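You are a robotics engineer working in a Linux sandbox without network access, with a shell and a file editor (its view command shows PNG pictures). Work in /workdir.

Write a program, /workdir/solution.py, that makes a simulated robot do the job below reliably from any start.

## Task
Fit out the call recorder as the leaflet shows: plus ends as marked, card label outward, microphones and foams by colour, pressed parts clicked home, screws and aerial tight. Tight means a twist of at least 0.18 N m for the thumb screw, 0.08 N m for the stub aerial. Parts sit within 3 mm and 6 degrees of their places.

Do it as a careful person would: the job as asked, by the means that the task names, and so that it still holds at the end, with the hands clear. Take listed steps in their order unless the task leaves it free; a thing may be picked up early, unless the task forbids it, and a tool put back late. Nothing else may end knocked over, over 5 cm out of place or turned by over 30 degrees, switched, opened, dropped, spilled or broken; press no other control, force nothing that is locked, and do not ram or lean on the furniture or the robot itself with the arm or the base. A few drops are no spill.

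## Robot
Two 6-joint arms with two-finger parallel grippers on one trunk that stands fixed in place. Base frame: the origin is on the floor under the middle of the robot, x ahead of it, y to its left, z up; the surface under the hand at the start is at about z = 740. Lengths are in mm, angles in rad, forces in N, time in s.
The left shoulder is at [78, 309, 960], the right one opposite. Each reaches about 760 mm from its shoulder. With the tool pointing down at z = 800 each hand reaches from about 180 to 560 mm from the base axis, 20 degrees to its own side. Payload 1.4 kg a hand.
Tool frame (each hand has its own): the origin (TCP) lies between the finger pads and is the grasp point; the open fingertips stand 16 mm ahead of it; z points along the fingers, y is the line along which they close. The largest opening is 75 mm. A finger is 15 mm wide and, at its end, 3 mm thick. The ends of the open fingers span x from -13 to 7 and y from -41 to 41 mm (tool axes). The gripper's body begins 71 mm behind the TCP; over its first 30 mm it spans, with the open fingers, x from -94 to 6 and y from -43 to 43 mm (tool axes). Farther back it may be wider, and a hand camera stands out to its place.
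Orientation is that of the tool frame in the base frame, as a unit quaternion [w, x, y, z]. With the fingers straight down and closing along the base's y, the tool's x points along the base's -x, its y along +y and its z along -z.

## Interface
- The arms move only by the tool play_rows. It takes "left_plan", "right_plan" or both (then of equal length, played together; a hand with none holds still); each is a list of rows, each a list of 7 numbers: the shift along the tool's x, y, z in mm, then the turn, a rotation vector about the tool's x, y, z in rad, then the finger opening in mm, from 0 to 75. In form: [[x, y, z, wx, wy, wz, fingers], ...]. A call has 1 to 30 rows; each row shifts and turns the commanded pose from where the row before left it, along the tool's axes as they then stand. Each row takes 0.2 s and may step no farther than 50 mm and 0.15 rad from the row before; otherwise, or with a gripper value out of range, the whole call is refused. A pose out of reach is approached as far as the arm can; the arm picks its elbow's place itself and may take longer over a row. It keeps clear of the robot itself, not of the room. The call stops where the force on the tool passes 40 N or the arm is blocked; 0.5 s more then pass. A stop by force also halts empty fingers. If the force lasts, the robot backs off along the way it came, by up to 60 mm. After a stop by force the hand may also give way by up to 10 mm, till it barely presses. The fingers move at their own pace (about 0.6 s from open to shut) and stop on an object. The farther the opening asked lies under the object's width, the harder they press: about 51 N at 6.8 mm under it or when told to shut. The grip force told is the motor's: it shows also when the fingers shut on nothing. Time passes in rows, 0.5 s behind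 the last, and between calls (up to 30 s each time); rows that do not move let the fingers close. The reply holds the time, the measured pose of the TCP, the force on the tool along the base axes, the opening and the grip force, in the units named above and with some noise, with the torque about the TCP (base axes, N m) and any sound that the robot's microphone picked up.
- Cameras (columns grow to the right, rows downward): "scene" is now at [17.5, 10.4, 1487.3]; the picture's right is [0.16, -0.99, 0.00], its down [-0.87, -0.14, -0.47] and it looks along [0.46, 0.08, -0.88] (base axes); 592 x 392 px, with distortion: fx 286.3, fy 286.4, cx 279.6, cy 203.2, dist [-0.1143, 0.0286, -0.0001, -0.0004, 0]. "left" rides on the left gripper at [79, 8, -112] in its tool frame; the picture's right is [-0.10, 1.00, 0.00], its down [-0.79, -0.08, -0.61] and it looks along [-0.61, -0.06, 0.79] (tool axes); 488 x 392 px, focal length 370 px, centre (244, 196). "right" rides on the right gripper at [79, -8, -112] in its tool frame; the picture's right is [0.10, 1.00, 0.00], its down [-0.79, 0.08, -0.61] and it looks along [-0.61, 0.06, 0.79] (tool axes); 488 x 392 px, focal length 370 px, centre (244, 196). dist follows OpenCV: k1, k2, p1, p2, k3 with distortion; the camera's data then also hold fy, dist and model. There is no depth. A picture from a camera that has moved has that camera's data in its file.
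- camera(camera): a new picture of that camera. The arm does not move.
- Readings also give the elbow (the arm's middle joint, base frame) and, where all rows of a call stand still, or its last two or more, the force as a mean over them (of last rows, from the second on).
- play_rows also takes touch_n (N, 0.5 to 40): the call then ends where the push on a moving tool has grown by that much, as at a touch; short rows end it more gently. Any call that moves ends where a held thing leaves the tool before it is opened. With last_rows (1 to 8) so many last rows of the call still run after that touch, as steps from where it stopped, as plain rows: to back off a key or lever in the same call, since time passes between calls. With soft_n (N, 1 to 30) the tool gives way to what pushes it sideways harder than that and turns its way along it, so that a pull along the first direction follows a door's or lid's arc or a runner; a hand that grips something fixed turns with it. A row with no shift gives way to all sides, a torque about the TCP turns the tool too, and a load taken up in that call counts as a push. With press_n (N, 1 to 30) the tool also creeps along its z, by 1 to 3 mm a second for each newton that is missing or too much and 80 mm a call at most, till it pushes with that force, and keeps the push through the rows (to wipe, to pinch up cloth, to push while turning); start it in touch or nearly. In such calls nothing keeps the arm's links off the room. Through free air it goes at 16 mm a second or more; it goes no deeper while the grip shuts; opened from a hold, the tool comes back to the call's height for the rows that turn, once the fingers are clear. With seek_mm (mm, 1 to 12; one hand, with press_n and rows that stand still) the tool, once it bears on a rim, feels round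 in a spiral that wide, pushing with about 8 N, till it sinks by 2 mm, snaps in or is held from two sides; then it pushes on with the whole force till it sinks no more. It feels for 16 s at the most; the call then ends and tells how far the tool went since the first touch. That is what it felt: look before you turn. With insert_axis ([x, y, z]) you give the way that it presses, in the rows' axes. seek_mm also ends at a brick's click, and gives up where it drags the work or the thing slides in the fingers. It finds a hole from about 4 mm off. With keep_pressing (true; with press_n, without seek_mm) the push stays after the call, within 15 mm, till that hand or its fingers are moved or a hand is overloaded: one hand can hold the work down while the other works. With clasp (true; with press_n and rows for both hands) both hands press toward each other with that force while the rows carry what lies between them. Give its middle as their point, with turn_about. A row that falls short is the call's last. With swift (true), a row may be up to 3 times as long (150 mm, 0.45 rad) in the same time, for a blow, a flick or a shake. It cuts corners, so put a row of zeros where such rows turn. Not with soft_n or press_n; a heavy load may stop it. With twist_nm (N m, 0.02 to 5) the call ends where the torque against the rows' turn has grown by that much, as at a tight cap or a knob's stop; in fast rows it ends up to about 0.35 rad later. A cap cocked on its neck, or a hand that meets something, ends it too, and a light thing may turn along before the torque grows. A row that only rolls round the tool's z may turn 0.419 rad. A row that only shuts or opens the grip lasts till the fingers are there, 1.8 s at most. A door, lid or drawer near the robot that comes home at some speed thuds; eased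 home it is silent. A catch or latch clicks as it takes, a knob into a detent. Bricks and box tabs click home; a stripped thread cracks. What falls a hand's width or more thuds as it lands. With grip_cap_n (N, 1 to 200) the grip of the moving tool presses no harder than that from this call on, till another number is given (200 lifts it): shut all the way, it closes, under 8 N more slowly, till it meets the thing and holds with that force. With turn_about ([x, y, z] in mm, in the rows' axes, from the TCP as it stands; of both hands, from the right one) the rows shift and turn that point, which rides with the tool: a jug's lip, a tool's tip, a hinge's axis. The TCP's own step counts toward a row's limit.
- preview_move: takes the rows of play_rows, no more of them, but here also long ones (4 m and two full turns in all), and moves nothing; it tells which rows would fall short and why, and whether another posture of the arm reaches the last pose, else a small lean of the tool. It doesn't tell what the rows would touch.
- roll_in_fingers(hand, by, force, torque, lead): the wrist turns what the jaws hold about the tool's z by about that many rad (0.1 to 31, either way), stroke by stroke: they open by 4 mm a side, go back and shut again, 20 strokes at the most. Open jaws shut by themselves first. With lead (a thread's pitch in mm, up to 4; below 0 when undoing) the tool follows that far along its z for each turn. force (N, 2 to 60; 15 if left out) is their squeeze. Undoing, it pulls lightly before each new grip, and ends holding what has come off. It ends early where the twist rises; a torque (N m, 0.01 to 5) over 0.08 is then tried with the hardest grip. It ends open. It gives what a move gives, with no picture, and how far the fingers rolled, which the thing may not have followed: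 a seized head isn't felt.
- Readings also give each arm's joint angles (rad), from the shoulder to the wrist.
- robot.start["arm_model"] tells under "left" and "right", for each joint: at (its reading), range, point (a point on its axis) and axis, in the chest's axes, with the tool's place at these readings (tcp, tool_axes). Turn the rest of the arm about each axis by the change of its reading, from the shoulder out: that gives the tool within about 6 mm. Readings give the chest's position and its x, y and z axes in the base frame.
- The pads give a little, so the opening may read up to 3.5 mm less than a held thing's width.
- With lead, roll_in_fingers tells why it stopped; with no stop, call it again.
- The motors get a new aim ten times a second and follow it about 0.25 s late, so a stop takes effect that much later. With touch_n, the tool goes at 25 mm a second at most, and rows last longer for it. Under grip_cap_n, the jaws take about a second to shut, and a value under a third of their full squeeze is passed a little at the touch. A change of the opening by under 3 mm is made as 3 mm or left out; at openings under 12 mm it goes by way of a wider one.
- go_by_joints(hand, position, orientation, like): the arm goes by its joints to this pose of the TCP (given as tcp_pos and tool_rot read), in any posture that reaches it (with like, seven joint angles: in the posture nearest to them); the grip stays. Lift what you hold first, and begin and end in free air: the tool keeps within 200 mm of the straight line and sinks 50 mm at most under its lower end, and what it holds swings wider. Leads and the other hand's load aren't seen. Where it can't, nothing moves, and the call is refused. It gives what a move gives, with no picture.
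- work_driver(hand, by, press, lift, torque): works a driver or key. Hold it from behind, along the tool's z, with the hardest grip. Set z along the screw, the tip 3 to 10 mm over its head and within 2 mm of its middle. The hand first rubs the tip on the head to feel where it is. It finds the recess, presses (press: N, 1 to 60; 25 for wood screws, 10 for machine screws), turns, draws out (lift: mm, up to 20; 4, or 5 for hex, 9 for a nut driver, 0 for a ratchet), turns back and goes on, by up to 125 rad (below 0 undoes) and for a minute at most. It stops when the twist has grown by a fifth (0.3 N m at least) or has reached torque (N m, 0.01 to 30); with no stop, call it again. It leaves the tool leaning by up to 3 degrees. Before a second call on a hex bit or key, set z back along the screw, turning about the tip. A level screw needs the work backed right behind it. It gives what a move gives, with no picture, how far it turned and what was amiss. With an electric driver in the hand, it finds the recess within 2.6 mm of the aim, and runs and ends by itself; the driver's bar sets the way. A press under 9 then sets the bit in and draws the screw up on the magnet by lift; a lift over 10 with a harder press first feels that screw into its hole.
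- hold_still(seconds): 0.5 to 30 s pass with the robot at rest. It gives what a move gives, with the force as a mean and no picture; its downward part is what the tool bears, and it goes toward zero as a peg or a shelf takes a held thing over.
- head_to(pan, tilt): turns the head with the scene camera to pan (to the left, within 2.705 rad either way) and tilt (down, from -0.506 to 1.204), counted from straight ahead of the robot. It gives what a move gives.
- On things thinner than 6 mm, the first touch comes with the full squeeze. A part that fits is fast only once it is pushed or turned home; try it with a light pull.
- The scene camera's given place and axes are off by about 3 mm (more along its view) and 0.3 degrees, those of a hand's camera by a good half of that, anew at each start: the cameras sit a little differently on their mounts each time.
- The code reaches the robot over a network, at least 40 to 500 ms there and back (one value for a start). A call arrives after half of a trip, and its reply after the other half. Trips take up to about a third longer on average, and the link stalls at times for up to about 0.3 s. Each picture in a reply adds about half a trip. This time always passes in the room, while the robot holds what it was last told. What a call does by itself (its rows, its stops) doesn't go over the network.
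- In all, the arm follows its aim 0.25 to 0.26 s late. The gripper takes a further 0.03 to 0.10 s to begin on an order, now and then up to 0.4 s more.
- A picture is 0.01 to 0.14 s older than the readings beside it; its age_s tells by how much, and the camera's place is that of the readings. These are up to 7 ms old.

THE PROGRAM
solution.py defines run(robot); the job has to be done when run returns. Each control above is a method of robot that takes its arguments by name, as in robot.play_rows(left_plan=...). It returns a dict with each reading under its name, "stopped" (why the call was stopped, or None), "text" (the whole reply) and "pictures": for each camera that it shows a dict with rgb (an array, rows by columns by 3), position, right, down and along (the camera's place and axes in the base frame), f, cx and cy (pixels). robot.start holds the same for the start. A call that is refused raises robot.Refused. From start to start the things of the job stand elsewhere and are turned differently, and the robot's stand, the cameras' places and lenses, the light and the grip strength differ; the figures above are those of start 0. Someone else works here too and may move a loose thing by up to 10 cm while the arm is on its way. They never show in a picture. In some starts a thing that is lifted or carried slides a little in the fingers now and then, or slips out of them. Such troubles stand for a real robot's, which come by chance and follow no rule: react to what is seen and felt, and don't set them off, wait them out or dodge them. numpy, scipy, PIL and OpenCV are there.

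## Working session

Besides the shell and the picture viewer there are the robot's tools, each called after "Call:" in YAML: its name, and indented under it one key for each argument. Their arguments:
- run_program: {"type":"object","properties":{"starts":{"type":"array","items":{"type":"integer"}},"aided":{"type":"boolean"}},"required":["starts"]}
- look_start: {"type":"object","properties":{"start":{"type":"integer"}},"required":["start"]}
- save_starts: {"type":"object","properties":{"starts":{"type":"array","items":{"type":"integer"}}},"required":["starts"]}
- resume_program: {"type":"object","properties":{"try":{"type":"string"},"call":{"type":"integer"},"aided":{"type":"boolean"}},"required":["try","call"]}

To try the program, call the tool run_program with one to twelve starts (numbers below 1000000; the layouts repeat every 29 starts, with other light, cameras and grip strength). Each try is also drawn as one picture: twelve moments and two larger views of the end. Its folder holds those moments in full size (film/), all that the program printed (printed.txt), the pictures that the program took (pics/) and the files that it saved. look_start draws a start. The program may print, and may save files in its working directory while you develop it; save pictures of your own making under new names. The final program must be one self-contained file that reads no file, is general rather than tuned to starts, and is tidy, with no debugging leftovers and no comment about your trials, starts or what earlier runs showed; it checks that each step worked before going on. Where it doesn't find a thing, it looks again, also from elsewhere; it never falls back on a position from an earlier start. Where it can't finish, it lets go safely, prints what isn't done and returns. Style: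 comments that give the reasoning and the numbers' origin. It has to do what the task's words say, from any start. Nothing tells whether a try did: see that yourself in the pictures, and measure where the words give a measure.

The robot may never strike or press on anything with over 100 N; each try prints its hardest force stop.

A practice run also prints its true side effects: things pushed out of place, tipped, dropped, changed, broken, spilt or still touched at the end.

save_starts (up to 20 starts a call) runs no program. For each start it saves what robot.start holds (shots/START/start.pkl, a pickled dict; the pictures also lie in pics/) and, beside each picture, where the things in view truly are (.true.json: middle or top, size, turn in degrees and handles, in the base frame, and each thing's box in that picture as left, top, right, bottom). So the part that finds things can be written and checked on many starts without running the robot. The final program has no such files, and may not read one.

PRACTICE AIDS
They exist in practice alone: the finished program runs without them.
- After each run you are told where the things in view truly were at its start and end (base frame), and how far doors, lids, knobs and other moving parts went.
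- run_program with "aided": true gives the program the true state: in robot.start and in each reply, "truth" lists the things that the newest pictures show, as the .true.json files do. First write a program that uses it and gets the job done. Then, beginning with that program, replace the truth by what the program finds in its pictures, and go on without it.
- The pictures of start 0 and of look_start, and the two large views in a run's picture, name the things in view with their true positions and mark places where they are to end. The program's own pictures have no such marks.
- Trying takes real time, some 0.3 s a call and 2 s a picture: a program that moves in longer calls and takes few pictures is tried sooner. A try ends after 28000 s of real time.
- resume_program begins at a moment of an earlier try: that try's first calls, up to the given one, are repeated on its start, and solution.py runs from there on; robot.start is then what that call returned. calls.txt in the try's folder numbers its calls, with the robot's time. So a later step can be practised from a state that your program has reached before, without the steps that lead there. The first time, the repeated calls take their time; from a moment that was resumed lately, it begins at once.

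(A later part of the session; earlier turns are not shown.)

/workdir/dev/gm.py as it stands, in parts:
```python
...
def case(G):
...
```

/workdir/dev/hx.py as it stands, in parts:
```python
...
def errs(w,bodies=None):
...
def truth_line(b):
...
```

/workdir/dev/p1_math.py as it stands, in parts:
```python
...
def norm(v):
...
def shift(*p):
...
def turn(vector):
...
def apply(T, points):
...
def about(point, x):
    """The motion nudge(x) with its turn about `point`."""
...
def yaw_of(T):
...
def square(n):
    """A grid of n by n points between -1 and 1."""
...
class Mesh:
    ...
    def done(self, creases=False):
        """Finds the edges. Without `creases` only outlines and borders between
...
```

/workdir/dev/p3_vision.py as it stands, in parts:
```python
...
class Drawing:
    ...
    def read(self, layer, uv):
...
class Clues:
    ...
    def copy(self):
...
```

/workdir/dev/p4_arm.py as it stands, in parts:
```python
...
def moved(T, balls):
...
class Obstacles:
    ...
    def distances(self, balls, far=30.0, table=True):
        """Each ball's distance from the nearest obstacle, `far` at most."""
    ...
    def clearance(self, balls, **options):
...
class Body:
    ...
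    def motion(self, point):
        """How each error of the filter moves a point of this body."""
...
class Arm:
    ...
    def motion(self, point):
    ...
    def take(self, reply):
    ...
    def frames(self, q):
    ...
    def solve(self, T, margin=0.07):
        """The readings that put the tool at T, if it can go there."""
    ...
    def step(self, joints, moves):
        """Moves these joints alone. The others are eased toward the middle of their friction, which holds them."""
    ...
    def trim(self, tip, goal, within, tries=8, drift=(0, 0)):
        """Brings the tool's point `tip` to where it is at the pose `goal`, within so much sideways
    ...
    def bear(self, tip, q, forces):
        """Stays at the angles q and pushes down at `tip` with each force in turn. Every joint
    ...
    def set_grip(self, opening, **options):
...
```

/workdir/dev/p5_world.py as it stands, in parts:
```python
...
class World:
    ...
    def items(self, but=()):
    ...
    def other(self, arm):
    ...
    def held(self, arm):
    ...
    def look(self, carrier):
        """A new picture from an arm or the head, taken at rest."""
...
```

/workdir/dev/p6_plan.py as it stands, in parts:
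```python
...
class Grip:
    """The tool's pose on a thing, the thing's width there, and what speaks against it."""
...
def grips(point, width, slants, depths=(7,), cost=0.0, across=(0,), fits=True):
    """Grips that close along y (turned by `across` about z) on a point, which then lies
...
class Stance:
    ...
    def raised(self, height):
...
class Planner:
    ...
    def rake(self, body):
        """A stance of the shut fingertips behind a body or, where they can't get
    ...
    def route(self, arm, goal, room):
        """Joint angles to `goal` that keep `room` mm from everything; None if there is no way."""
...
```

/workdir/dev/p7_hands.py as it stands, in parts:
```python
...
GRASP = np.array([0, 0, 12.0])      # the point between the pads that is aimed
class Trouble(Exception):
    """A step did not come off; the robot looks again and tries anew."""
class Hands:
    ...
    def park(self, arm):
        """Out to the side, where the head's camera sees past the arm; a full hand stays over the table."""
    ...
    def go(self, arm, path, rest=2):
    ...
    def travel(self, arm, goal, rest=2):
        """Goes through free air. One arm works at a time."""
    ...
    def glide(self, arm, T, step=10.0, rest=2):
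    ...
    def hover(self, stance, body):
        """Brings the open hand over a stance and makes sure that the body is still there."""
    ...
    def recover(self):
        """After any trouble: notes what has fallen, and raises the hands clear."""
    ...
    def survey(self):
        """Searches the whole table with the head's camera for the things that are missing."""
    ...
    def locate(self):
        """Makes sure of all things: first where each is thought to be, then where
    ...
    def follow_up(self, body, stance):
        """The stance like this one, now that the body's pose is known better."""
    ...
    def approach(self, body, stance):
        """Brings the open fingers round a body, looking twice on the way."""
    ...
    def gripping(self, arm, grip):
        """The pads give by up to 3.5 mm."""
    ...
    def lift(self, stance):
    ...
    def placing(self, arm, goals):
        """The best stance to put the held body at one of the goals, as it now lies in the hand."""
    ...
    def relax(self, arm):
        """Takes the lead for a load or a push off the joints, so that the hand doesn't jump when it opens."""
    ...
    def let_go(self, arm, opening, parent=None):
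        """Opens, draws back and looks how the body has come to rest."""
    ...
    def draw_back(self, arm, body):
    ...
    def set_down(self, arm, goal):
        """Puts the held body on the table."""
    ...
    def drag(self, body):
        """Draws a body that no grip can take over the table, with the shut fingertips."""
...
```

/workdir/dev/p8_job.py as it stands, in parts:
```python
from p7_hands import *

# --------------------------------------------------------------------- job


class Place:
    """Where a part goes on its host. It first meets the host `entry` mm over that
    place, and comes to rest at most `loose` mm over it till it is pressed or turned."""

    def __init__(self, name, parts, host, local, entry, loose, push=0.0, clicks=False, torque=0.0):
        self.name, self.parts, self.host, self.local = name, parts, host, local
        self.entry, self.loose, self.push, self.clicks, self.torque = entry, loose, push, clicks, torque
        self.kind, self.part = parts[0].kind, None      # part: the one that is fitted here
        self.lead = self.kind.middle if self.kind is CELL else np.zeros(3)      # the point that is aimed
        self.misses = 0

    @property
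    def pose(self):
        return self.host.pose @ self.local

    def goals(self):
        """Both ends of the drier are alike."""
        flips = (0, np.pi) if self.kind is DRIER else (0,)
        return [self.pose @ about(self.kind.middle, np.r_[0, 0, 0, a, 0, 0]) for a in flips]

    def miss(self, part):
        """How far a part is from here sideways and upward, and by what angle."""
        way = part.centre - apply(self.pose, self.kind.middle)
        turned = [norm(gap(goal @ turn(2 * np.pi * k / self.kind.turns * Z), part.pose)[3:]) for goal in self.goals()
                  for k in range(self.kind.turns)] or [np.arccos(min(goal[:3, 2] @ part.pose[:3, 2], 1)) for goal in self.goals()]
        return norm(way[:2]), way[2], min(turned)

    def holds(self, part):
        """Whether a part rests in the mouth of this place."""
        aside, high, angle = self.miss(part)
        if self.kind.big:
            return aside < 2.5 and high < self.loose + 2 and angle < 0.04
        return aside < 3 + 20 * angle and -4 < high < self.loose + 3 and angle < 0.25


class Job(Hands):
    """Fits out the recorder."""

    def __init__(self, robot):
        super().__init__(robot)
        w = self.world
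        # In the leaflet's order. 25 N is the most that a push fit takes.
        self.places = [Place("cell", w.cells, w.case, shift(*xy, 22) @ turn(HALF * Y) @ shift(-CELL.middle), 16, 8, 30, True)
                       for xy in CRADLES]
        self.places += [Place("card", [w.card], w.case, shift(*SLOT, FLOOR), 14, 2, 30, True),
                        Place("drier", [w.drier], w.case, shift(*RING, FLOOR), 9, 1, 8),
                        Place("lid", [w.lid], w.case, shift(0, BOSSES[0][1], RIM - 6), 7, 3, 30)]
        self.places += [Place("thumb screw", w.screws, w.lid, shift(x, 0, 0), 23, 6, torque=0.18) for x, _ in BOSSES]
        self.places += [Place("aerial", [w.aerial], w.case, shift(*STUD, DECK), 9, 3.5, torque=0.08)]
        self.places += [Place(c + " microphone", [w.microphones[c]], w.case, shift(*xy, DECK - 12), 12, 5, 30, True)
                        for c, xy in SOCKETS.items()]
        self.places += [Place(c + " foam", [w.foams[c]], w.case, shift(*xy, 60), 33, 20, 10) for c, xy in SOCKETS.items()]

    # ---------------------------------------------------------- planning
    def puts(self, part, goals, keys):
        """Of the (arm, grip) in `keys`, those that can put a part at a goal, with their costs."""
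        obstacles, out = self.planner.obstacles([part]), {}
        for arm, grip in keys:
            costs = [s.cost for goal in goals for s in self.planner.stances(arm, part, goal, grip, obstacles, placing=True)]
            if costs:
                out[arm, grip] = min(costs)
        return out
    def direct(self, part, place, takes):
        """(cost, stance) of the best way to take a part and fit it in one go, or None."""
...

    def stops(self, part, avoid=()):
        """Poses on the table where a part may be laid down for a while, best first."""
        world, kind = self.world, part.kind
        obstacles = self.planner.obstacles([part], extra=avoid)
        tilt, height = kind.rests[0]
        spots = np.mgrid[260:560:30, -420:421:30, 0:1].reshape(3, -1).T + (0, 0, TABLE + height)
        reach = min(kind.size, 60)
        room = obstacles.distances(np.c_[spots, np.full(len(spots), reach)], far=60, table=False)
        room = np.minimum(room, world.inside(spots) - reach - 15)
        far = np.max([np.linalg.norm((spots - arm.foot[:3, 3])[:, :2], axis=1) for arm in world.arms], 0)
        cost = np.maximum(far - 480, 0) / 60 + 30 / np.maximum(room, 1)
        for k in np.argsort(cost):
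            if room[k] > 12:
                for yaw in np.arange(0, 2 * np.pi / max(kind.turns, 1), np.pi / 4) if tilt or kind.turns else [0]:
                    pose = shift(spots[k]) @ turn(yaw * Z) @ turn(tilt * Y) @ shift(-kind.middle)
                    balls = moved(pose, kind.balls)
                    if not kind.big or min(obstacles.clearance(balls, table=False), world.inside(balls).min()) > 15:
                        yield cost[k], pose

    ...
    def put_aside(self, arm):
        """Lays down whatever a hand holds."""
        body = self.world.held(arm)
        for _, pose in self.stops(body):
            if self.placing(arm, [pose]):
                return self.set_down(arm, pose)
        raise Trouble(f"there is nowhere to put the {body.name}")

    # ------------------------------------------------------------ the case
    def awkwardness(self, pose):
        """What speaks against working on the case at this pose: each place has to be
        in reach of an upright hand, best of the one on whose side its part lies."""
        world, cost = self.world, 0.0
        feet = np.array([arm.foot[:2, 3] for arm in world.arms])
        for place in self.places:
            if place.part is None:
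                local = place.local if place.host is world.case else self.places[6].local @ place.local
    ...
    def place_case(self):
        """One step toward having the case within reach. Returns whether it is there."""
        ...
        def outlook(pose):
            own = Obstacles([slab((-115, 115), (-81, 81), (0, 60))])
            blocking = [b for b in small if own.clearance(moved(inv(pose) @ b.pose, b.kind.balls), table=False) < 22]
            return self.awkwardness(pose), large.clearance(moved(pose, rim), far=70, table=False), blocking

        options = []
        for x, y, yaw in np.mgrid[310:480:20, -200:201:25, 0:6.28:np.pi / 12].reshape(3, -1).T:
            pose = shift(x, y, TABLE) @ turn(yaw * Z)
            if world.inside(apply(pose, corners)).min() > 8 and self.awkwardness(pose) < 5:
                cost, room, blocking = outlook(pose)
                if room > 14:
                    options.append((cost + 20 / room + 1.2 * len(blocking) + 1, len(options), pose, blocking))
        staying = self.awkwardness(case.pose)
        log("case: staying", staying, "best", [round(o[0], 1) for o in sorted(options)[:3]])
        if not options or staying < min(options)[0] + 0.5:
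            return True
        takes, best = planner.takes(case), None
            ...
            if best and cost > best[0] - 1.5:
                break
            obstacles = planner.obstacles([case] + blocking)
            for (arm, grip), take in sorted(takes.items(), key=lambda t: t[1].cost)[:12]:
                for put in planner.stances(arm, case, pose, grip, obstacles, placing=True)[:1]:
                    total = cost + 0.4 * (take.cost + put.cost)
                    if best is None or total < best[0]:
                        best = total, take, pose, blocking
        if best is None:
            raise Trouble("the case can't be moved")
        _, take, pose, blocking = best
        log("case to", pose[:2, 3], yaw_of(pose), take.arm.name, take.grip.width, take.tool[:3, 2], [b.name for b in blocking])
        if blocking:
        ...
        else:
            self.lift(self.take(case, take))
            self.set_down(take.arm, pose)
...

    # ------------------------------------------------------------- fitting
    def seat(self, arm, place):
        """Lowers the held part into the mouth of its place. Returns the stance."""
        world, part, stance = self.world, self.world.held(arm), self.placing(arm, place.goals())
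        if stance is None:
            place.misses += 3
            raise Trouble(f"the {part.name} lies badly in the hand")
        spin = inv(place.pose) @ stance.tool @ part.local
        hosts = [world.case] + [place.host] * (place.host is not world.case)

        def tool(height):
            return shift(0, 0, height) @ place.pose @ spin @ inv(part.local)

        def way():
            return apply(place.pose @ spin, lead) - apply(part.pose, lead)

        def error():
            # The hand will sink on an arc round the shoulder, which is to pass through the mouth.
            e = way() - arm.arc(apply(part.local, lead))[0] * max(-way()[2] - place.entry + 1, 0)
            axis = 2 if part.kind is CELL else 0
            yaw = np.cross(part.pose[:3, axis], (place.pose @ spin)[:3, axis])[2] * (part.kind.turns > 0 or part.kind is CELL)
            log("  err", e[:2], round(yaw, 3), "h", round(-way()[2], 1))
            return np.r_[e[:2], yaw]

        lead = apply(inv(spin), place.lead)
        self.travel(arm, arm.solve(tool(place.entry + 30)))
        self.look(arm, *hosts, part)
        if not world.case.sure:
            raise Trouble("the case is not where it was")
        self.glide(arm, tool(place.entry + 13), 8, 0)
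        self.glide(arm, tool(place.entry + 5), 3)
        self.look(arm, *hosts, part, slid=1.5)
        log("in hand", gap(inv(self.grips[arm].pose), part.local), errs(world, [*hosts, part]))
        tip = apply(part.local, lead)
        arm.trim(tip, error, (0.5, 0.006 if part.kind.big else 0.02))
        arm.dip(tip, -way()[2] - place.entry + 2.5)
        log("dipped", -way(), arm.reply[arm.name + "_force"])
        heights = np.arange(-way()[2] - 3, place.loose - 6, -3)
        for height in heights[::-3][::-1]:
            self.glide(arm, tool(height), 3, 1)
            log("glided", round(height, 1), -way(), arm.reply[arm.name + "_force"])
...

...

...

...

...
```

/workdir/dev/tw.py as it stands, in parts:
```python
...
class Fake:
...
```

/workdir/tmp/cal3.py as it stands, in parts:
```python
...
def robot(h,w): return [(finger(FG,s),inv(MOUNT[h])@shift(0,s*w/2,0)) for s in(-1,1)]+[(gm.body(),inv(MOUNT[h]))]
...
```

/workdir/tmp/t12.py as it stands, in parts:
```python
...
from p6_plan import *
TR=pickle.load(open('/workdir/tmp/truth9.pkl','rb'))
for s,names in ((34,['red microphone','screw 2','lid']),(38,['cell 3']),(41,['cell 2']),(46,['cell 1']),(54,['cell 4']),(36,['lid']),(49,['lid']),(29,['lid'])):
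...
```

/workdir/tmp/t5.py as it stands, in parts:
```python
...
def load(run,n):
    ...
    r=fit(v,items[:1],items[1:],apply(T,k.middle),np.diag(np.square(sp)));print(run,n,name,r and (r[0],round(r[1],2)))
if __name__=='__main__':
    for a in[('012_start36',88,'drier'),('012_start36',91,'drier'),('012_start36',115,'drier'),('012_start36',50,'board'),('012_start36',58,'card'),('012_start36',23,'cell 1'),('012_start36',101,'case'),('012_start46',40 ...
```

```bash
cd /workdir/dev; python - <<'E'
s=open('/workdir/tmp/old6/p8_job.py').read()
def part(a,b): return s[s.index(a):s.index(b)]
out='''from p7_hands import *

# --------------------------------------------------------------------- job
SQUEEZE = 25.0      # N. At this grip the pads slip on a screw's head at about 0.4 N m, so no thread is stripped.


class Place:
    """Where a part goes on its host. It first meets the host `entry` mm over that place,
    finds its way in from `capture` mm aside, and then rests `loose` mm over it till it
    is pushed (with `push` N at most) or turned (to `torque` N m)."""

    def __init__(self, name, parts, host, local, entry, capture, loose, push=0.0, clicks=False, torque=0.0):
        self.name, self.parts, self.host, self.local = name, parts, host, local
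        self.entry, self.capture, self.loose = entry, capture, loose
        self.push, self.clicks, self.torque = push, clicks, torque
        self.kind, self.part = parts[0].kind, None      # part: the one that is fitted here
        self.lead = self.kind.middle if self.kind is CELL else np.zeros(3)      # the point that is aimed
        self.misses = 0         # how often the held part has not gone in
        self.felt = 0           # how well the hand has felt it go home; 2 is enough

'''+part('    @property\n    def pose(self):\n        return self.host','    def miss(self')+'''    def miss(self, part):
        """How far a part is from here sideways and upward, and by what angle."""
        way = part.centre - apply(self.pose, self.kind.middle)
        if self.kind.turns:
            return norm(way[:2]), way[2], norm(gap(self.pose, part.pose)[3:])
        return norm(way[:2]), way[2], min(np.arccos(min(goal[:3, 2] @ part.pose[:3, 2], 1)) for goal in self.goals())

    def holds(self, part):
        """Whether a part rests in the mouth of this place."""
        aside, high, angle = self.miss(part)
        if self.kind.big:
            return aside < 2.5 and high < self.loose + 2 and angle < 0.04
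        return aside < 3 + 20 * angle and -4 < high < self.loose + 4 and angle < 0.25


class Job(Hands):
    """Fits out the recorder."""

    def __init__(self, robot):
        super().__init__(robot)
        w = self.world
        # In the leaflet's order. A push fit takes 25 N at most.
        self.places = [Place("cell", w.cells, w.case, shift(*xy, 22) @ turn(HALF * Y) @ shift(-CELL.middle), 18, 2, 8, 32, True)
                       for xy in CRADLES]
        self.places += [Place("card", [w.card], w.case, shift(*SLOT, FLOOR), 14, 0.8, 1.5, 32, True),
                        Place("drier", [w.drier], w.case, shift(*RING, FLOOR), 9, 1.2, 0, 8),
                        Place("lid", [w.lid], w.case, shift(0, BOSSES[0][1], RIM - 6), 6, 1.2, 0, 12)]
        self.places += [Place("thumb screw", w.screws, w.lid, shift(x, 0, 0), 23, 1.6, 5.7, torque=0.18) for x, _ in BOSSES]
        self.places += [Place("aerial", [w.aerial], w.case, shift(*STUD, DECK), 9, 1.4, 3, torque=0.08)]
        self.places += [Place(c + " microphone", [w.microphones[c]], w.case, shift(*xy, DECK - 12), 12, 1.8, 2, 32, True)
                        for c, xy in SOCKETS.items()]
        self.places += [Place(c + " foam", [w.foams[c]], w.case, shift(*xy, 60), 33, 1.8, 24, 24) for c, xy in SOCKETS.items()]

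'''+part('    # ---------------------------------------------------------- planning','    def stops(self')+'''    def stops(self, part, tilt=None, avoid=()):
        """Poses on the table where a part may be laid down for a while, best first."""
        world, kind = self.world, part.kind
        obstacles = self.planner.obstacles([part], extra=avoid)
        tilt = kind.rests[0][0] if tilt is None else tilt
        lying = turn(tilt * Y) @ shift(-kind.middle)
        spots = np.mgrid[280:580:30, -450:451:30, 0:1].reshape(3, -1).T + Z * (TABLE - apply(lying, kind.mesh.points)[:, 2].min())
        reach = min(kind.size, 60)
        room = obstacles.distances(np.c_[spots, np.full(len(spots), reach)], far=60, table=False)
        room = np.minimum(room, world.inside(spots) - reach - 40)       # round things may roll
        far = np.max([np.linalg.norm((spots - arm.foot[:3, 3])[:, :2], axis=1) for arm in world.arms], 0)
        cost = np.maximum(far - 480, 0) / 60 + 30 / np.maximum(room, 1)
        for k in np.argsort(cost):
            for yaw in (np.arange(8) * np.pi / 4 if tilt or kind.turns else [0]) if room[k] > 12 else ():
                pose = shift(spots[k]) @ turn(yaw * Z) @ lying
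                balls = moved(pose, kind.balls)
                if not kind.big or min(obstacles.clearance(balls, table=False), world.inside(balls).min() - 20) > 15:
                    yield cost[k], pose

    def relay(self, part, takes, place=None, avoid=()):
        """Lays a part down elsewhere, if can be where it can then be taken straight to its place."""
        planner, obstacles = self.planner, self.planner.obstacles([part])
        ends = self.puts(part, place.goals(), [(a, g) for a in self.world.arms for g in GRIPS[part.kind] if g.fits]) if place else {}
        starts, finals, options = sorted(takes, key=lambda key: takes[key].cost), sorted(ends, key=ends.get), []
        for cost, pose in itertools.islice(self.stops(part, avoid=avoid), 500):
            onward = min((s.cost + ends[a, g] for a, g in finals
                          for s in planner.stances(a, part, pose, g, obstacles)[:1]), default=100 * bool(place))
            if onward < 100 or len(options) < 3:
                puts = ((key, put) for key in starts for put in self.puts(part, [pose], [key]).values())
                options += [(cost + takes[key].cost + put + onward, takes[key], pose) for key, put in itertools.islice(puts, 1)]
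            if sum(o[0] < 100 for o in options) > 12:
                break
        if not options:
            return self.drag(part)
        _, stance, pose = min(options, key=lambda o: o[0])
        log("relay", part.name, stance.arm.name, round(_, 1), pose[:3, 3], pose[:3, 2])
        self.lift(self.take(part, stance))
        self.set_down(stance.arm, pose)

    def put_aside(self, arm):
        """Lays down whatever a hand holds: as it rests, or else aslant, so that it tips over the last bit."""
        body = self.world.held(arm)
        tilts = [tilt for tilt, height in body.kind.rests if height > body.kind.length / 2 - 1 or tilt]
        for tilt in tilts + ([-0.15, 0.15] if body.kind.big else [1.2, 1.9, 0.8, 2.3, 0.4, 2.7]):
            for _, pose in itertools.islice(self.stops(body, tilt), 300):
                if self.placing(arm, [pose]):
                    return self.set_down(arm, pose)
        raise Trouble(f"there is nowhere to put the {body.name}")

    def fetch(self, parts, place):
        """Takes one of these parts in a grip that will fit it, or brings one nearer to that."""
        takes = {p: self.planner.takes(p) for p in parts}
        plans = [(*plan, p) for p in parts for plan in [self.direct(p, place, takes[p])] if plan]
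        if plans:
            cost, stance, part = min(plans, key=lambda plan: plan[0])
            log("=====", place.name, part.name, stance.arm.name, round(cost, 1), stance.tool[:3, 2], truth_line(part))
            place.misses = place.felt = 0
            return self.lift(self.take(part, stance))
        part = max(parts, key=lambda p: len(takes[p]))
        return self.relay(part, takes[part], place) if takes[part] else self.drag(part)

'''+part('    # ------------------------------------------------------------ the case','    # ------------------------------------------------------------- fitting').replace('.min() > 8 and','.min() > 25 and').replace('''        if best is None:
            raise Trouble("the case can't be moved")
''','''        if best is None:
            self.drag(case)
            return False
''')+'''    # ------------------------------------------------------------- fitting
    def seat(self, arm, place):
        """Lowers the held part into the mouth of its place. Returns the stance."""
        world, part, stance = self.world, self.world.held(arm), self.placing(arm, place.goals())
        place.misses += 1
        if stance is None:
            place.misses += 3
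            raise Trouble(f"the {part.name} lies badly in the hand")
        spin = inv(place.pose) @ stance.tool @ part.local       # how the part will be turned in its place
        lead, hosts = apply(inv(spin), place.lead), [world.case] + [place.host] * (place.host is not world.case)

        def tool(height, aside=(0, 0)):
            return shift(*aside, height) @ place.pose @ spin @ inv(part.local)

        def over():
            return apply(part.pose, lead) - apply(place.pose, place.lead)

        # The lid comes down a little away from the deck, whose top is 12 mm over the rim.
        shy, clear = (-3 * world.case.pose[:2, 1], 12) if part is world.lid else ((0, 0), place.entry)
        self.park(world.other(arm))
        self.travel(arm, arm.solve(tool(clear + 30, shy), 0.03))
        if not self.look(arm, *hosts, part)[-1] and part.kind in FOAMS.values() or not world.case.sure:
            raise Trouble(f"the {part.name} or the case is not where it was")
        self.glide(arm, tool(clear + 14, shy), 8, 0)
        self.glide(arm, tool(clear + 6, shy), 3)
        self.look(arm, *hosts, part, slid=1.5)
        log("in hand", gap(inv(self.grips[arm].pose), part.local), errs(world, [*hosts, part]))
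        tip, yaw = apply(part.local, lead), 0.005 if part.kind.big else 0.02 if part.kind.turns or part.kind is CELL else 0.2
        within = (max(0.35 * place.capture, 0.4), 1.8, 0.012 if part.kind.big else 0.03, yaw)
        inside = max(place.entry - 4.5, (place.entry + place.loose) / 2)

        # The pictures leave some doubt of where the mouth is. Each try goes for
        # the likeliest spot, and one that fails makes those round it unlikely.
        point = apply(part.pose, lead)
        A = (part.motion(point) - place.host.motion(point))[:2]
        doubt, spots = 2 * A @ world.belief.cov @ A.T + np.eye(2), square(31) * 6
        chance = np.exp(-0.5 * (spots @ np.linalg.inv(doubt) * spots).sum(1)) + 0.01
        near = np.linalg.norm(spots[:, None] - spots, axis=-1) < place.capture
        for _ in range(12):
            if part is world.lid and over()[2] > 11:
                arm.trim(tip, tool(17, shy), (1.2, 2.5, *within[2:]), 4)
                self.glide(arm, tool(8.5, shy), 3)
            aside, drift = spots[(near @ chance).argmax()], arm.arc(tip)[0][:2]
            height = min(place.entry + 4.5, 9) if part is world.lid else place.entry + 4.5
            arm.trim(tip, tool(height, aside - drift * (height - place.entry)), within, drift=drift)
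            aside = over()[:2] + drift * (over()[2] - place.entry)
            for _ in range(2):
                if over()[2] > inside:
                    arm.dip(tip, over()[2] - inside + 4.5)      # on a rim, that presses with some 3 N
            log("hop", aside, "->", over(), arm.reply[arm.name + "_force"], np.sqrt(np.diag(doubt)))
            if over()[2] < inside:
                break
            chance[np.linalg.norm(spots - aside, axis=1) < place.capture] *= 0.15
            arm.dip(tip, over()[2] - height)
        else:
            raise Trouble(f"the {part.name} did not find its way in")
        aside = (aside + over()[:2]) / 2
        self.glide(arm, tool(place.loose - 4, aside), 3)
        log("glided", over(), arm.reply[arm.name + "_force"])
        if over()[2] > place.loose + 2.5:
            self.press(arm, tip, 6)
        if over()[2] > place.loose + 3.5:
            raise Trouble(f"the {part.name} stuck {over()[2]:.0f} mm over its place")
        return stance

    def press(self, arm, tip, most):
        """Pushes straight down at `tip`, harder and harder, till there is a click."""
        start, arm.load = arm.pose, np.zeros(3)
        for force in np.linspace(0, most, 1 + int(np.ceil(most / 6)))[1:]:
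            q = arm.solve(shift(0, 0, (arm.pose - start)[2, 3]) @ start, 0.02)
            q = arm.q.copy() if q is None else q
            arm.bear(tip, q, force + np.array([-4, -2, -1, 0, 0]))
            log("bear", force, (arm.pose - start)[:3, 3], arm.reply[arm.name + "_force"], arm.reply["stopped"], self.peek(arm))
            if arm.reply["stopped"] or "snap" in arm.heard:
                break
        arm.bear(tip, arm.q.copy(), force * np.array([0.6, 0.3, 0, 0]))

    def peek(self, arm):  # DEV
        pass  # DEV

    def press_home(self, arm, place):
        """Presses the held part home. A click tells that it is; so do two full pushes, should the click go unheard."""
        self.press(arm, apply(self.world.held(arm).local, place.lead), place.push)
        place.felt += 2 if "snap" in arm.heard else 1

    def tamp(self, part, place):
        """Pushes a foam down with the fingertips on its top; in a grip it would pinch the microphone."""
        grip, obstacles = Grip(shift(0, 0, part.kind.length) @ DOWN @ shift(-FINGERTIP), 0), self.planner.obstacles([part])
        stance = min((s for arm in self.world.arms for s in self.planner.stances(arm, part, part.pose, grip, obstacles)),
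                     key=lambda s: s.cost, default=None)
        if stance is None:
            raise Trouble(f"the hand can't stand over the {part.name}")
        self.hover(stance, part)
        stance = self.follow_up(part, stance)
        arm, arm.grip, arm.heard = stance.arm, 8, ""
        self.glide(arm, stance.raised(7), 6)
        arm.trim(FINGERTIP, stance.raised(7), (1.2, 3, 0.03, 0.2), 5)
        self.glide(arm, stance.tool, 4, 0)
        self.press(arm, FINGERTIP, place.push)
        high = (arm.pose - stance.tool)[2, 3] + place.miss(part)[1]
        log("tamped", high)
        part.put(shift(0, 0, max(high, 0)) @ place.pose, (1, 1, 3, 0.03, 0.03, 0), place.host)
        self.draw_back(arm, part)

    def sweep(self, arm, part, pose, grip):
        """The longest run of stances, 15 degrees apart, through which a hand can turn clockwise."""
        stances = sorted(self.planner.stances(arm, part, pose, grip, self.planner.obstacles([part])),
                         key=lambda s: -arm.solve(s.tool)[5])
        breaks = [k + 1 for k, (a, b) in enumerate(zip(stances, stances[1:])) if norm(gap(a.tool, b.tool)[3:]) > 0.3]
        return max(np.split(np.array(stances, object), breaks), key=len)

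    def tighten(self, part, place):
        """Turns a screw or the aerial, stroke by stroke, till it is tight. Both have a pitch of 1 mm."""
        high = np.clip(place.miss(part)[1], 0, place.loose)
        part.put(shift(0, 0, high) @ place.pose, (0.7, 0.7, 1.5, 0.02, 0.02, 0), place.host)
        run = max((self.sweep(arm, part, part.pose, grip) for arm in self.world.arms
                   for grip in GRIPS[part.kind] if grip.pose[2, 2] < -0.99), key=len)
        if len(run) < 4:
            raise Trouble(f"there is no room to turn the {part.name}")
        arm, grip, opening = run[0].arm, run[0].grip, min(s.opening for s in run)
        first, axis = inv(place.pose) @ run[0].tool, inv(grip.pose)[:3, 3]
        self.approach(part, run[0])
        span, squeeze = (len(run) - 1) * np.pi / 12, SQUEEZE
        log("strokes of", span, arm.name, opening, truth_line(part))
        for stroke in range(int(9 * 2 * np.pi / span)):
            sunk = min(stroke * span / (2 * np.pi), high)
            start = shift(0, 0, -sunk) @ place.pose @ first
            path = [arm.solve(start @ about(axis, np.r_[0, 0, 0, 0, 0, a]), 0.02) for a in np.arange(0, span, 0.115)]
            path = [q for q in path if q is not None]
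            self.go(arm, [q for q in path[::-1] if q[5] > arm.q[5]] or path[:1], 1)
            arm.trim(GRASP, arm.frames(path[0])[-1], (1.2, 2, 0.03, 0.1), 4)
            arm.set_grip(0, grip_cap_n=squeeze)
            if not self.gripping(arm, grip):
                part.sure = False
                raise Trouble(f"the fingers shut to {arm.width:.1f} mm on the {part.name}")
            arm.load, arm.load_at = -3 * Z, GRASP       # a light push starts the thread
            self.go(arm, path, 0)
            # The wrist's friction reads as about 0.05 N m.
            twist = abs(arm.reply[arm.name + "_torque"][2]) - 0.05
            log(" stroke", stroke, round(twist, 2), gap(arm.frames(path[-1])[-1], arm.pose), arm.reply[arm.name + "_force"], arm.width, self.peek(arm))
            self.relax(arm)
            arm.set_grip(opening, grip_cap_n=200)
            if twist > 1.4 * place.torque:
                place.felt, sunk = 2, min(sunk + span / (2 * np.pi), high)
                break
            if twist > 0.7 * place.torque:
                squeeze *= 1.25
        part.put(shift(0, 0, high - sunk) @ place.pose, (0.7, 0.7, 1.5, 0.02, 0.02, 0), place.host)
        self.draw_back(arm, part)

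    def fit(self, arm, place):
        """Sets the held part into its place, and presses it home if the hand stands upright."""
        part, arm.heard = self.world.held(arm), ""
        stance = self.seat(arm, place)
        if place.push and part.kind not in FOAMS.values() and arm.pose[2, 2] < -0.95:
            self.press_home(arm, place)
        place.felt += 2 * ("snap" in arm.heard)
        self.let_go(arm, stance.opening, place.host)

    def finish(self, part, place):
        """Brings home a part that rests in the mouth of its place."""
        if place.torque:
            return self.tighten(part, place)
        if part.kind in FOAMS.values():
            return self.tamp(part, place)
        upright = [s for s in self.planner.takes(part).values() if s.tool[2, 2] < -0.95 and s.grip.fits]
        if not upright:
            raise Trouble(f"the hand can't stand over the {part.name}")
        stance = self.take(part, min(upright, key=lambda s: s.cost + 30 * s.tool[2, 2]))
        stance.arm.heard = ""
        self.press_home(stance.arm, place)
        self.let_go(stance.arm, stance.opening, place.host)

    def check(self, part, place):
        """Counts a part as fitted if it both felt and looks so. Where only the
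        pictures can tell, they must have shown it, and within narrower bounds."""
        aside, high, angle = place.miss(part)
        if place.clicks or place.torque:
            home = place.felt >= 2 and aside < 4 and abs(high) < 4 and angle < 0.2
        else:
            home = part.sure and aside < 3 and -4 < high < 2.5 and angle < (0.025 if part.kind.big else 0.11)
        log("check", part.name, home, place.felt, part.sure, np.array([aside, high, angle]), truth_line(part), truth_line(self.world.case))
        if home:
            part.put(part.pose if part.kind.big else place.pose, np.repeat([0.3, 0.002], 3), place.host)
            part.sure = part.fitted = True
            place.part = part

    def advance(self, place):
        """One step toward having a part fitted at this place. Returns whether it is."""
        world = self.world
        self.locate()
        arm = next((a for a in world.arms if world.held(a)), None)
        parts = [p for p in place.parts if p.known and not p.fitted]
        if not (parts and world.case.known):
            raise Trouble(f"no {place.name} or no case is to be seen")
        part = world.held(arm) if arm else next((p for p in parts if place.holds(p)), None)
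        if arm and (part not in parts or (place.misses > 2 and part is not world.card)):
            self.put_aside(arm)         # a new grip may do better, but a card can't be taken off the table
        elif arm:
            self.fit(arm, place)
            self.check(part, place)
        elif part:
            self.finish(part, place)
            self.check(part, place)
        elif self.awkwardness(world.case.pose) < 8 or self.place_case():
            self.fetch(parts, place)
        return place.part is not None

    def persist(self, step, tries):
        """Repeats a step till it tells that it is done."""
        troubled = False
        for _ in range(tries):
            try:
                if troubled:
                    self.recover()
                troubled = False
                if step():
                    return True
            except (Trouble, self.robot.Refused) as trouble:
                print("Trying again:", trouble)
                troubled = True
        return False

    def tidy(self):
        """Empties both hands and takes them out of the way."""
        self.recover()
        for arm in self.world.arms:
            if self.world.held(arm):
                self.put_aside(arm)
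            self.park(arm)
        return True

    def work(self):
        self.survey()
        self.persist(lambda: self.locate() or self.place_case(), 12)
        # Each step builds on those before it, so the work ends at one that can't be done.
        for place in self.places:
            if not self.persist(lambda: self.advance(place), 24):
                break
        self.persist(self.tidy, 4)
        undone = [place.name for place in self.places if place.part is None]
        print("Not fitted: " + ", ".join(undone) if undone else "The recorder is fitted out.")
'''
open('p8_job.py','w').write(out)
E
python - <<'E'
import json
out=[]
for s in range(29):
    T=json.load(open(f'/workdir/shots/{s}/pics/000_scene.true.json'))['things'];d={t['name']:t for t in T}
    if 'memory card' in d and 'cell board' in d: out.append((s,round((d['memory card']['yaw']-d['cell board']['yaw'])%360),d['cell board']['yaw']))
print(out)
E
```

```text
[(0, 0, -90.0), (2, 0, -94.0), (3, 0, -88.0), (4, 0, -90.0), (6, 0, -92.0), (7, 0, -94.0), (8, 0, -89.0), (9, 0, -112.0), (10, 0, -90.0), (12, 0, -92.0), (13, 0, -91.0), (15, 0, -90.0), (16, 0, -92.0), (18, 0, -93.0), (19, 0, -90.0), (20, 0, -90.0), (21, 0, -90.0), (22, 0, -88.0), (27, 0, -90.0), (28, 0, -89.0)]
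```

```bash
cd /workdir/dev; cat > dry.py <<'E'
"""dev: runs the planner through a whole job with things teleported"""
import sys; sys.path.insert(0,'/workdir/dev')
from tw import *
import p8_job
from p8_job import *
TR=pickle.load(open('/workdir/tmp/truth9.pkl','rb'))
class Dry(Job):
    def __init__(s,n,poses):
        Arm.resync=lambda a:None
        r=Fake(pickle.load(open(f'/workdir/shots/{n%29}/start.pkl','rb')));r.Refused=KeyboardInterrupt
        super().__init__(r);w=s.world;s.line=f'{n}:'
        w.table=np.array([[195,-600],[968,600.]])
        for b in w.things:
            if b.name in poses: b.put(poses[b.name],np.zeros(6));b.sure=True
        for a in w.arms: s.park(a)
    def survey(s): pass
    def locate(s): pass
    def recover(s): pass
    def travel(s,arm,goal,rest=2):
        if goal is None or not(s.planner.route(arm,goal,25.) or s.planner.route(arm,goal,10.)): s.line+=' NOROUTE'
        if goal is not None: arm.q=goal
    def take(s,body,st):
        a=st.arm;s.park(s.world.other(a));s.travel(a,a.solve(st.raised(HOVER)));a.q=a.solve(st.tool)
        body.put(a.pose@inv(st.grip.pose),np.zeros(6),a);s.grips[a]=st.grip;s.st=st;s.planner.tried[body,a,st.grip]+=1
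        s.line+=f' {a.name[0].upper()}:{body.name[0]+body.name[-1] if " " in body.name else body.name}{np.degrees(np.arccos(-st.tool[2,2])):.0f}';return st
    def lift(s,st): st.arm.q=st.arm.solve(st.raised(HOVER))
    def put(s,arm,goals,parent=None):
        b=s.world.held(arm);st=s.placing(arm,goals)
        if st is None: s.line+=' BADPUT';raise Trouble('badput')
        s.travel(arm,arm.solve(st.raised(HOVER)));b.put(st.tool@b.local,np.zeros(6),parent);s.line+=f'>{np.degrees(np.arccos(min(1,-st.tool[2,2]))):.0f}';return st
    def set_down(s,arm,goal): s.put(arm,[goal]);s.line+='(T)'
    def fit(s,arm,place):
        b=s.world.held(arm);st=s.put(arm,place.goals(),place.host)
        if st.tool[2,2]<-.95 and not place.torque: place.felt=2
    def finish(s,part,place):
        if place.torque:
            run=max((s.sweep(a,part,part.pose,g) for a in s.world.arms for g in GRIPS[part.kind] if g.pose[2,2]<-.99),key=len);s.line+=f'(turn{len(run)})'
        elif not [x for x in s.planner.takes(part).values() if x.tool[2,2]<-.95 and x.grip.fits]: s.line+='(NOUP)'
        place.felt=2
    def drag(s,b):
        r=s.planner.rake(b);s.line+=f' DRAG:{b.name}{r and r[1][:2].round()}'
        if not r: raise Trouble('norake')
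        b.put(shift(r[1]*.6)@b.pose,np.zeros(6))
    def persist(s,step,tries): return super().persist(step,min(tries,8))
if __name__=='__main__':
  for n in list(map(int,sys.argv[1:])) or TR:
    t=time.time();j=Dry(n,TR[n][1]);j.work();c=j.world.case.pose;print(j.line,'| case',c[:2,3].round(),round(np.degrees(yaw_of(c))),round(time.time()-t),'s',flush=True)
E
(python dry.py 29 32 34 36 38 41 > ../tmp/d1.txt 2>&1 &  python dry.py 43 46 49 52 54 56 > ../tmp/d2.txt 2>&1; wait); cat ../tmp/d1.txt ../tmp/d2.txt | grep -v "fitted out" | cut -c1-700
```

```text
Traceback (most recent call last):
  File "/workdir/dev/dry.py", line 47, in <module>
    t=time.time();j=Dry(n,TR[n][1]);j.work();c=j.world.case.pose;print(j.line,'| case',c[:2,3].round(),round(np.degrees(yaw_of(c))),round(time.time()-t),'s',flush=True)
                                    ~~~~~~^^
  File "/workdir/dev/p8_job.py", line 438, in work
    if not self.persist(lambda: self.advance(place), 24):
           ~~~~~~~~~~~~^^^^^^^^^^^^^^^^^^^^^^^^^^^^^^^^^
  File "/workdir/dev/dry.py", line 44, in persist
    def persist(s,step,tries): return super().persist(step,min(tries,8))
                                      ~~~~~~~~~~~~~~~^^^^^^^^^^^^^^^^^^^
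  File "/workdir/dev/p8_job.py", line 417, in persist
    if step():
       ~~~~^^
  File "/workdir/dev/p8_job.py", line 438, in <lambda>
    if not self.persist(lambda: self.advance(place), 24):
                                ~~~~~~~~~~~~^^^^^^^
  File "/workdir/dev/p8_job.py", line 406, in advance
    self.fetch(parts, place)
    ~~~~~~~~~~^^^^^^^^^^^^^^
  File "/workdir/dev/p8_job.py", line 133, in fetch
    log("=====", place.name, part.name, stance.arm.name, round(cost, 1), stance.tool[:3, 2], truth_line(part))
                                                                                             ^^^^^^^^^^
NameError: name 'truth_line' is not defined
Traceback (most recent call last):
  File "/workdir/dev/dry.py", line 47, in <module>
    t=time.time();j=Dry(n,TR[n][1]);j.work();c=j.world.case.pose;print(j.line,'| case',c[:2,3].round(),round(np.degrees(yaw_of(c))),round(time.time()-t),'s',flush=True)
                                    ~~~~~~^^
  File "/workdir/dev/p8_job.py", line 438, in work
    if not self.persist(lambda: self.advance(place), 24):
           ~~~~~~~~~~~~^^^^^^^^^^^^^^^^^^^^^^^^^^^^^^^^^
  File "/workdir/dev/dry.py", line 44, in persist
    def persist(s,step,tries): return super().persist(step,min(tries,8))
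                                      ~~~~~~~~~~~~~~~^^^^^^^^^^^^^^^^^^^
  File "/workdir/dev/p8_job.py", line 417, in persist
    if step():
       ~~~~^^
  File "/workdir/dev/p8_job.py", line 438, in <lambda>
    if not self.persist(lambda: self.advance(place), 24):
                                ~~~~~~~~~~~~^^^^^^^
  File "/workdir/dev/p8_job.py", line 406, in advance
    self.fetch(parts, place)
    ~~~~~~~~~~^^^^^^^^^^^^^^
  File "/workdir/dev/p8_job.py", line 133, in fetch
    log("=====", place.name, part.name, stance.arm.name, round(cost, 1), stance.tool[:3, 2], truth_line(part))
                                                                                             ^^^^^^^^^^
NameError: name 'truth_line' is not defined
```

```bash
cd /workdir/dev; grep -q "p8_job.truth_line=" dry.py || sed -i 's/^TR=pickle/p8_job.truth_line=lambda b:None\nTR=pickle/' dry.py
(python dry.py 29 32 34 36 38 41 > ../tmp/d1.txt 2>&1 &  python dry.py 43 46 49 52 54 56 > ../tmp/d2.txt 2>&1; wait); cat ../tmp/d1.txt ../tmp/d2.txt | grep -v "fitted out" | cut -c1-600 | tail -40
```

```text
Still running in the background as job /tmp/bash_jobs.1000/3c3653d01f35 (pid 5250).
```

```bash
cd /workdir; cat tmp/d1.txt tmp/d2.txt | grep -v "fitted out" | cut -c1-600 | tail -40
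```

```text
Not fitted: drier, lid, thumb screw, thumb screw, aerial, red microphone, yellow microphone, red foam, yellow foam
29: L:c10>0(T) R:case40>40(T) L:c20>0 L:c30>0 L:c10>0 L:c415>15 L:card0>0 DRAG:drier[-24.  14.] DRAG:drier[ 5. 19.] DRAG:drier[-5. 19.] DRAG:drier[ 5. 19.] DRAG:drier[ 5. 19.] DRAG:drier[17. 10.] DRAG:drier[17. 10.] DRAG:drier[20.  0.] | case [350. 100.] 120 448 s
/workdir/dev/dry.py:26: RuntimeWarning: invalid value encountered in arccos
  s.line+=f' {a.name[0].upper()}:{body.name[0]+body.name[-1] if " " in body.name else body.name}{np.degrees(np.arccos(-st.tool[2,2])):.0f}';return st
32: R:c40>0(T) R:s115>15(T) L:case30>30(T) L:c20>0 L:c30>0 R:c40>0 L:c145>0(T) L:c10>0 L:card0>0 L:drier0>0 L:lid40>40(T) L:lidnan>0 R:s235>55(turn16) R:s125>65(turn16) R:aerial0>0(turn16) R:re49>45 R:ye15>15 R:rm15>15 R:ym0>0 | case [330. -25.] -105 52 s
/workdir/dev/p8_job.py:35: RuntimeWarning: invalid value encountered in arccos
  return norm(way[:2]), way[2], min(np.arccos(min(goal[:3, 2] @ part.pose[:3, 2], 1)) for goal in self.goals())
43: L:c10>0(T) R:c30>0(T) R:case15>15(T) L:c415>15 L:c10>0 R:c215>15 R:c315>15 L:card15>15 L:drier0>0 L:lid40>40(T) L:lid15>15 R:s135>55(turn15) R:s235>55(turn12) R:aerial0>0(turn16) R:re16>16(T) L:re39>55 R:ye15>16(T) R:ye29>65 R:rm0>0 R:ym0>0 | case [350. -75.] 180 68 s
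46: R:case0>0(T) L:c40>0 L:c315>15(T) L:c30>0 R:c240>40(T) R:c20>0 DRAG:cell 1[-87. -50.] R:c145>0(T) L:c10>0 L:card15>15 R:drier0>0 L:lid40>40(T) L:lid15>15 R:s145>45(turn16) R:s20>0(T) L:s245>45(turn16) R:aerial15>15(turn16) R:re16>16(T) L:re39>55 R:ye29>65 R:rm0>0 R:ym0>0 | case [ 310. -100.] -90 63 s
/workdir/dev/dry.py:26: RuntimeWarning: invalid value encountered in arccos
  s.line+=f' {a.name[0].upper()}:{body.name[0]+body.name[-1] if " " in body.name else body.name}{np.degrees(np.arccos(-st.tool[2,2])):.0f}';return st
49: R:s13>15(T) L:case30>30(T) L:c20>0 L:c40>0 L:c330>30 L:c115>15 L:card0>0 L:drier40>40 DRAG:lid[-66.  38.] L:lid40>40(T) L:lidnan>0 R:s245>45(turn16) R:s125>65(turn16) R:aerial0>0(turn16) R:re49>45 R:ye15>15 R:rm15>15 R:ym0>0 | case [310. -25.] -90 41 s
52: R:case15>15(T) R:c20>0 L:c10>0 L:c30>0 R:c421>15 L:card0>0 L:drier40>50 L:lid40>40(T) L:lid0>0 R:s125>65(turn16) R:s235>55(turn16) R:aerial0>0(turn16) R:re16>16(T) L:re29>65 R:ye16>16(T) R:ye39>55 R:rm15>15 R:ym0>0 | case [ 370. -100.] -135 56 s
54: R:case0>0(T) L:c130>30 L:c330>30(T) R:c30>0 L:c245>0(T) R:c20>0 DRAG:cell 4[-97. -26.] R:c445>0(T) R:c40>0 L:card0>0(T) R:card15>15 R:drier0>0 R:lid40>40(T) R:lid15>15 R:s20>0(turn16) R:s10>0(turn13) R:aerial0>0(turn16) R:re36>36(T) L:re39>55 R:ye29>65 R:rm0>0 R:ym0>0 | case [ 350. -150.] 180 58 s
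56: R:case40>40(T) R:c10>0 L:c20>0 L:c30>0 L:c415>15(T) L:c40>0 L:card15>15 L:drier0>0 L:lid40>40(T) L:lid15>15 R:s10>0(turn15) R:s227>45(turn12) R:aerial0>0(turn16) R:re4>4(T) R:re39>55 R:ye19>19(T) R:ye29>65 R:rm0>0 R:ym0>0 | case [350. -75.] 180 73 s
```

```bash
cd /workdir; cat /tmp/bash_jobs.1000/3c3653d01f35/rc 2>/dev/null; grep -E "^(34|36|38|41|Not|Try)" tmp/d1.txt | cut -c1-600; cat > tmp/t13.py <<'E'
import sys; sys.path.insert(0,'/workdir/dev')
from dry import *
for n in TR:
    T=TR[n][1]['drier'];print(n,apply(T,DRIER.middle),T[:3,2],end=' | ')
j=Dry(29,TR[29][1]);w=j.world;k=j.planner.takes(w.drier);print();print(w.board.pose[:3,3],[(a.name,g.fits,round(s.cost,1),s.tool[:3,2]) for (a,g),s in k.items()])
E
python tmp/t13.py
```

```text
Not fitted: drier, lid, thumb screw, thumb screw, aerial, red microphone, yellow microphone, red foam, yellow foam
34: L:c20>0(T) R:c40>0(T) L:case40>40(T) R:c40>0 R:c20>0 L:c10>0 L:c30>0 L:card15>15 L:drier0>0 L:lid53>53(T) L:lid0>0 R:s10>0(turn16) DRAG:screw 2[-20. -20.] R:s20>0(T) R:s235>55(turn16) R:aerial0>0(turn16) DRAG:red microphone[-80. -46.] DRAG:red microphone[-35.  -9.] R:re36>36(T) R:re29>65 R:ye29>29(T) R:ye39>55 R:rm0>0 R:ym0>0 | case [350.  25.] 120 140 s
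36: L:case0>0(T) L:c20>0 L:c10>0 L:c40>0(T) L:c40>0 L:c340>40(T) L:c30>0 L:card0>0 L:drier30>30 DRAG:lid[-50. -87.] DRAG:lid[-50. -87.] L:lid40>40(T) L:lid15>15 L:s17>65(turn16) R:s235>55(turn16) R:aerial0>0(turn15) R:re36>36(T) L:re39>55 R:ye36>36(T) L:ye39>55 R:rm15>15 R:ym0>0 | case [310.   0.] -90 175 s
38: L:case0>0(T) L:c215>15 L:c430>30 L:c115>0 DRAG:cell 3[-97.  26.] L:c345>0(T) R:c30>0 L:card15>15(T) R:card15>15 L:drier0>0 L:lid40>40(T) L:lid0>0 R:s20>0(T) L:s225>65(turn16) L:s10>0(T) R:s125>65(turn16) R:aerial0>0(turn15) R:re16>4(T) L:re29>65 R:ye15>15 R:rm15>15 R:ym0>0 | case [310.  -0.] -90 63 s
29 [426.75 338.99 749.  ] [-1.   -0.06  0.  ] | 32 [335.   231.   755.25] [0. 0. 1.] | 34 [475.   329.   755.25] [0. 0. 1.] | 36 [627.   126.   755.25] [0. 0. 1.] | 38 [408.   331.   764.25] [0. 0. 1.] | 41 [379.   113.   755.25] [0. 0. 1.] | 43 [536.   172.   764.25] [0. 0. 1.] | 46 [278.    47.   755.25] [0. 0. 1.] | 49 [705.   384.   755.25] [0. 0. 1.] | 52 [355.77 312.11 749.  ] [-0.9   0.43  0.  ] | 54 [353.   -17.   755.25] [0. 0. 1.] | 56 [390.    63.   755.25] [0. 0. 1.] | 
[515.   265.09 740.  ] [('left', False, np.float64(1.7), array([ 0.,  0., -1.])), ('left', False, np.float64(3.4), array([ 0.42,  0.02, -0.91]))]
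```

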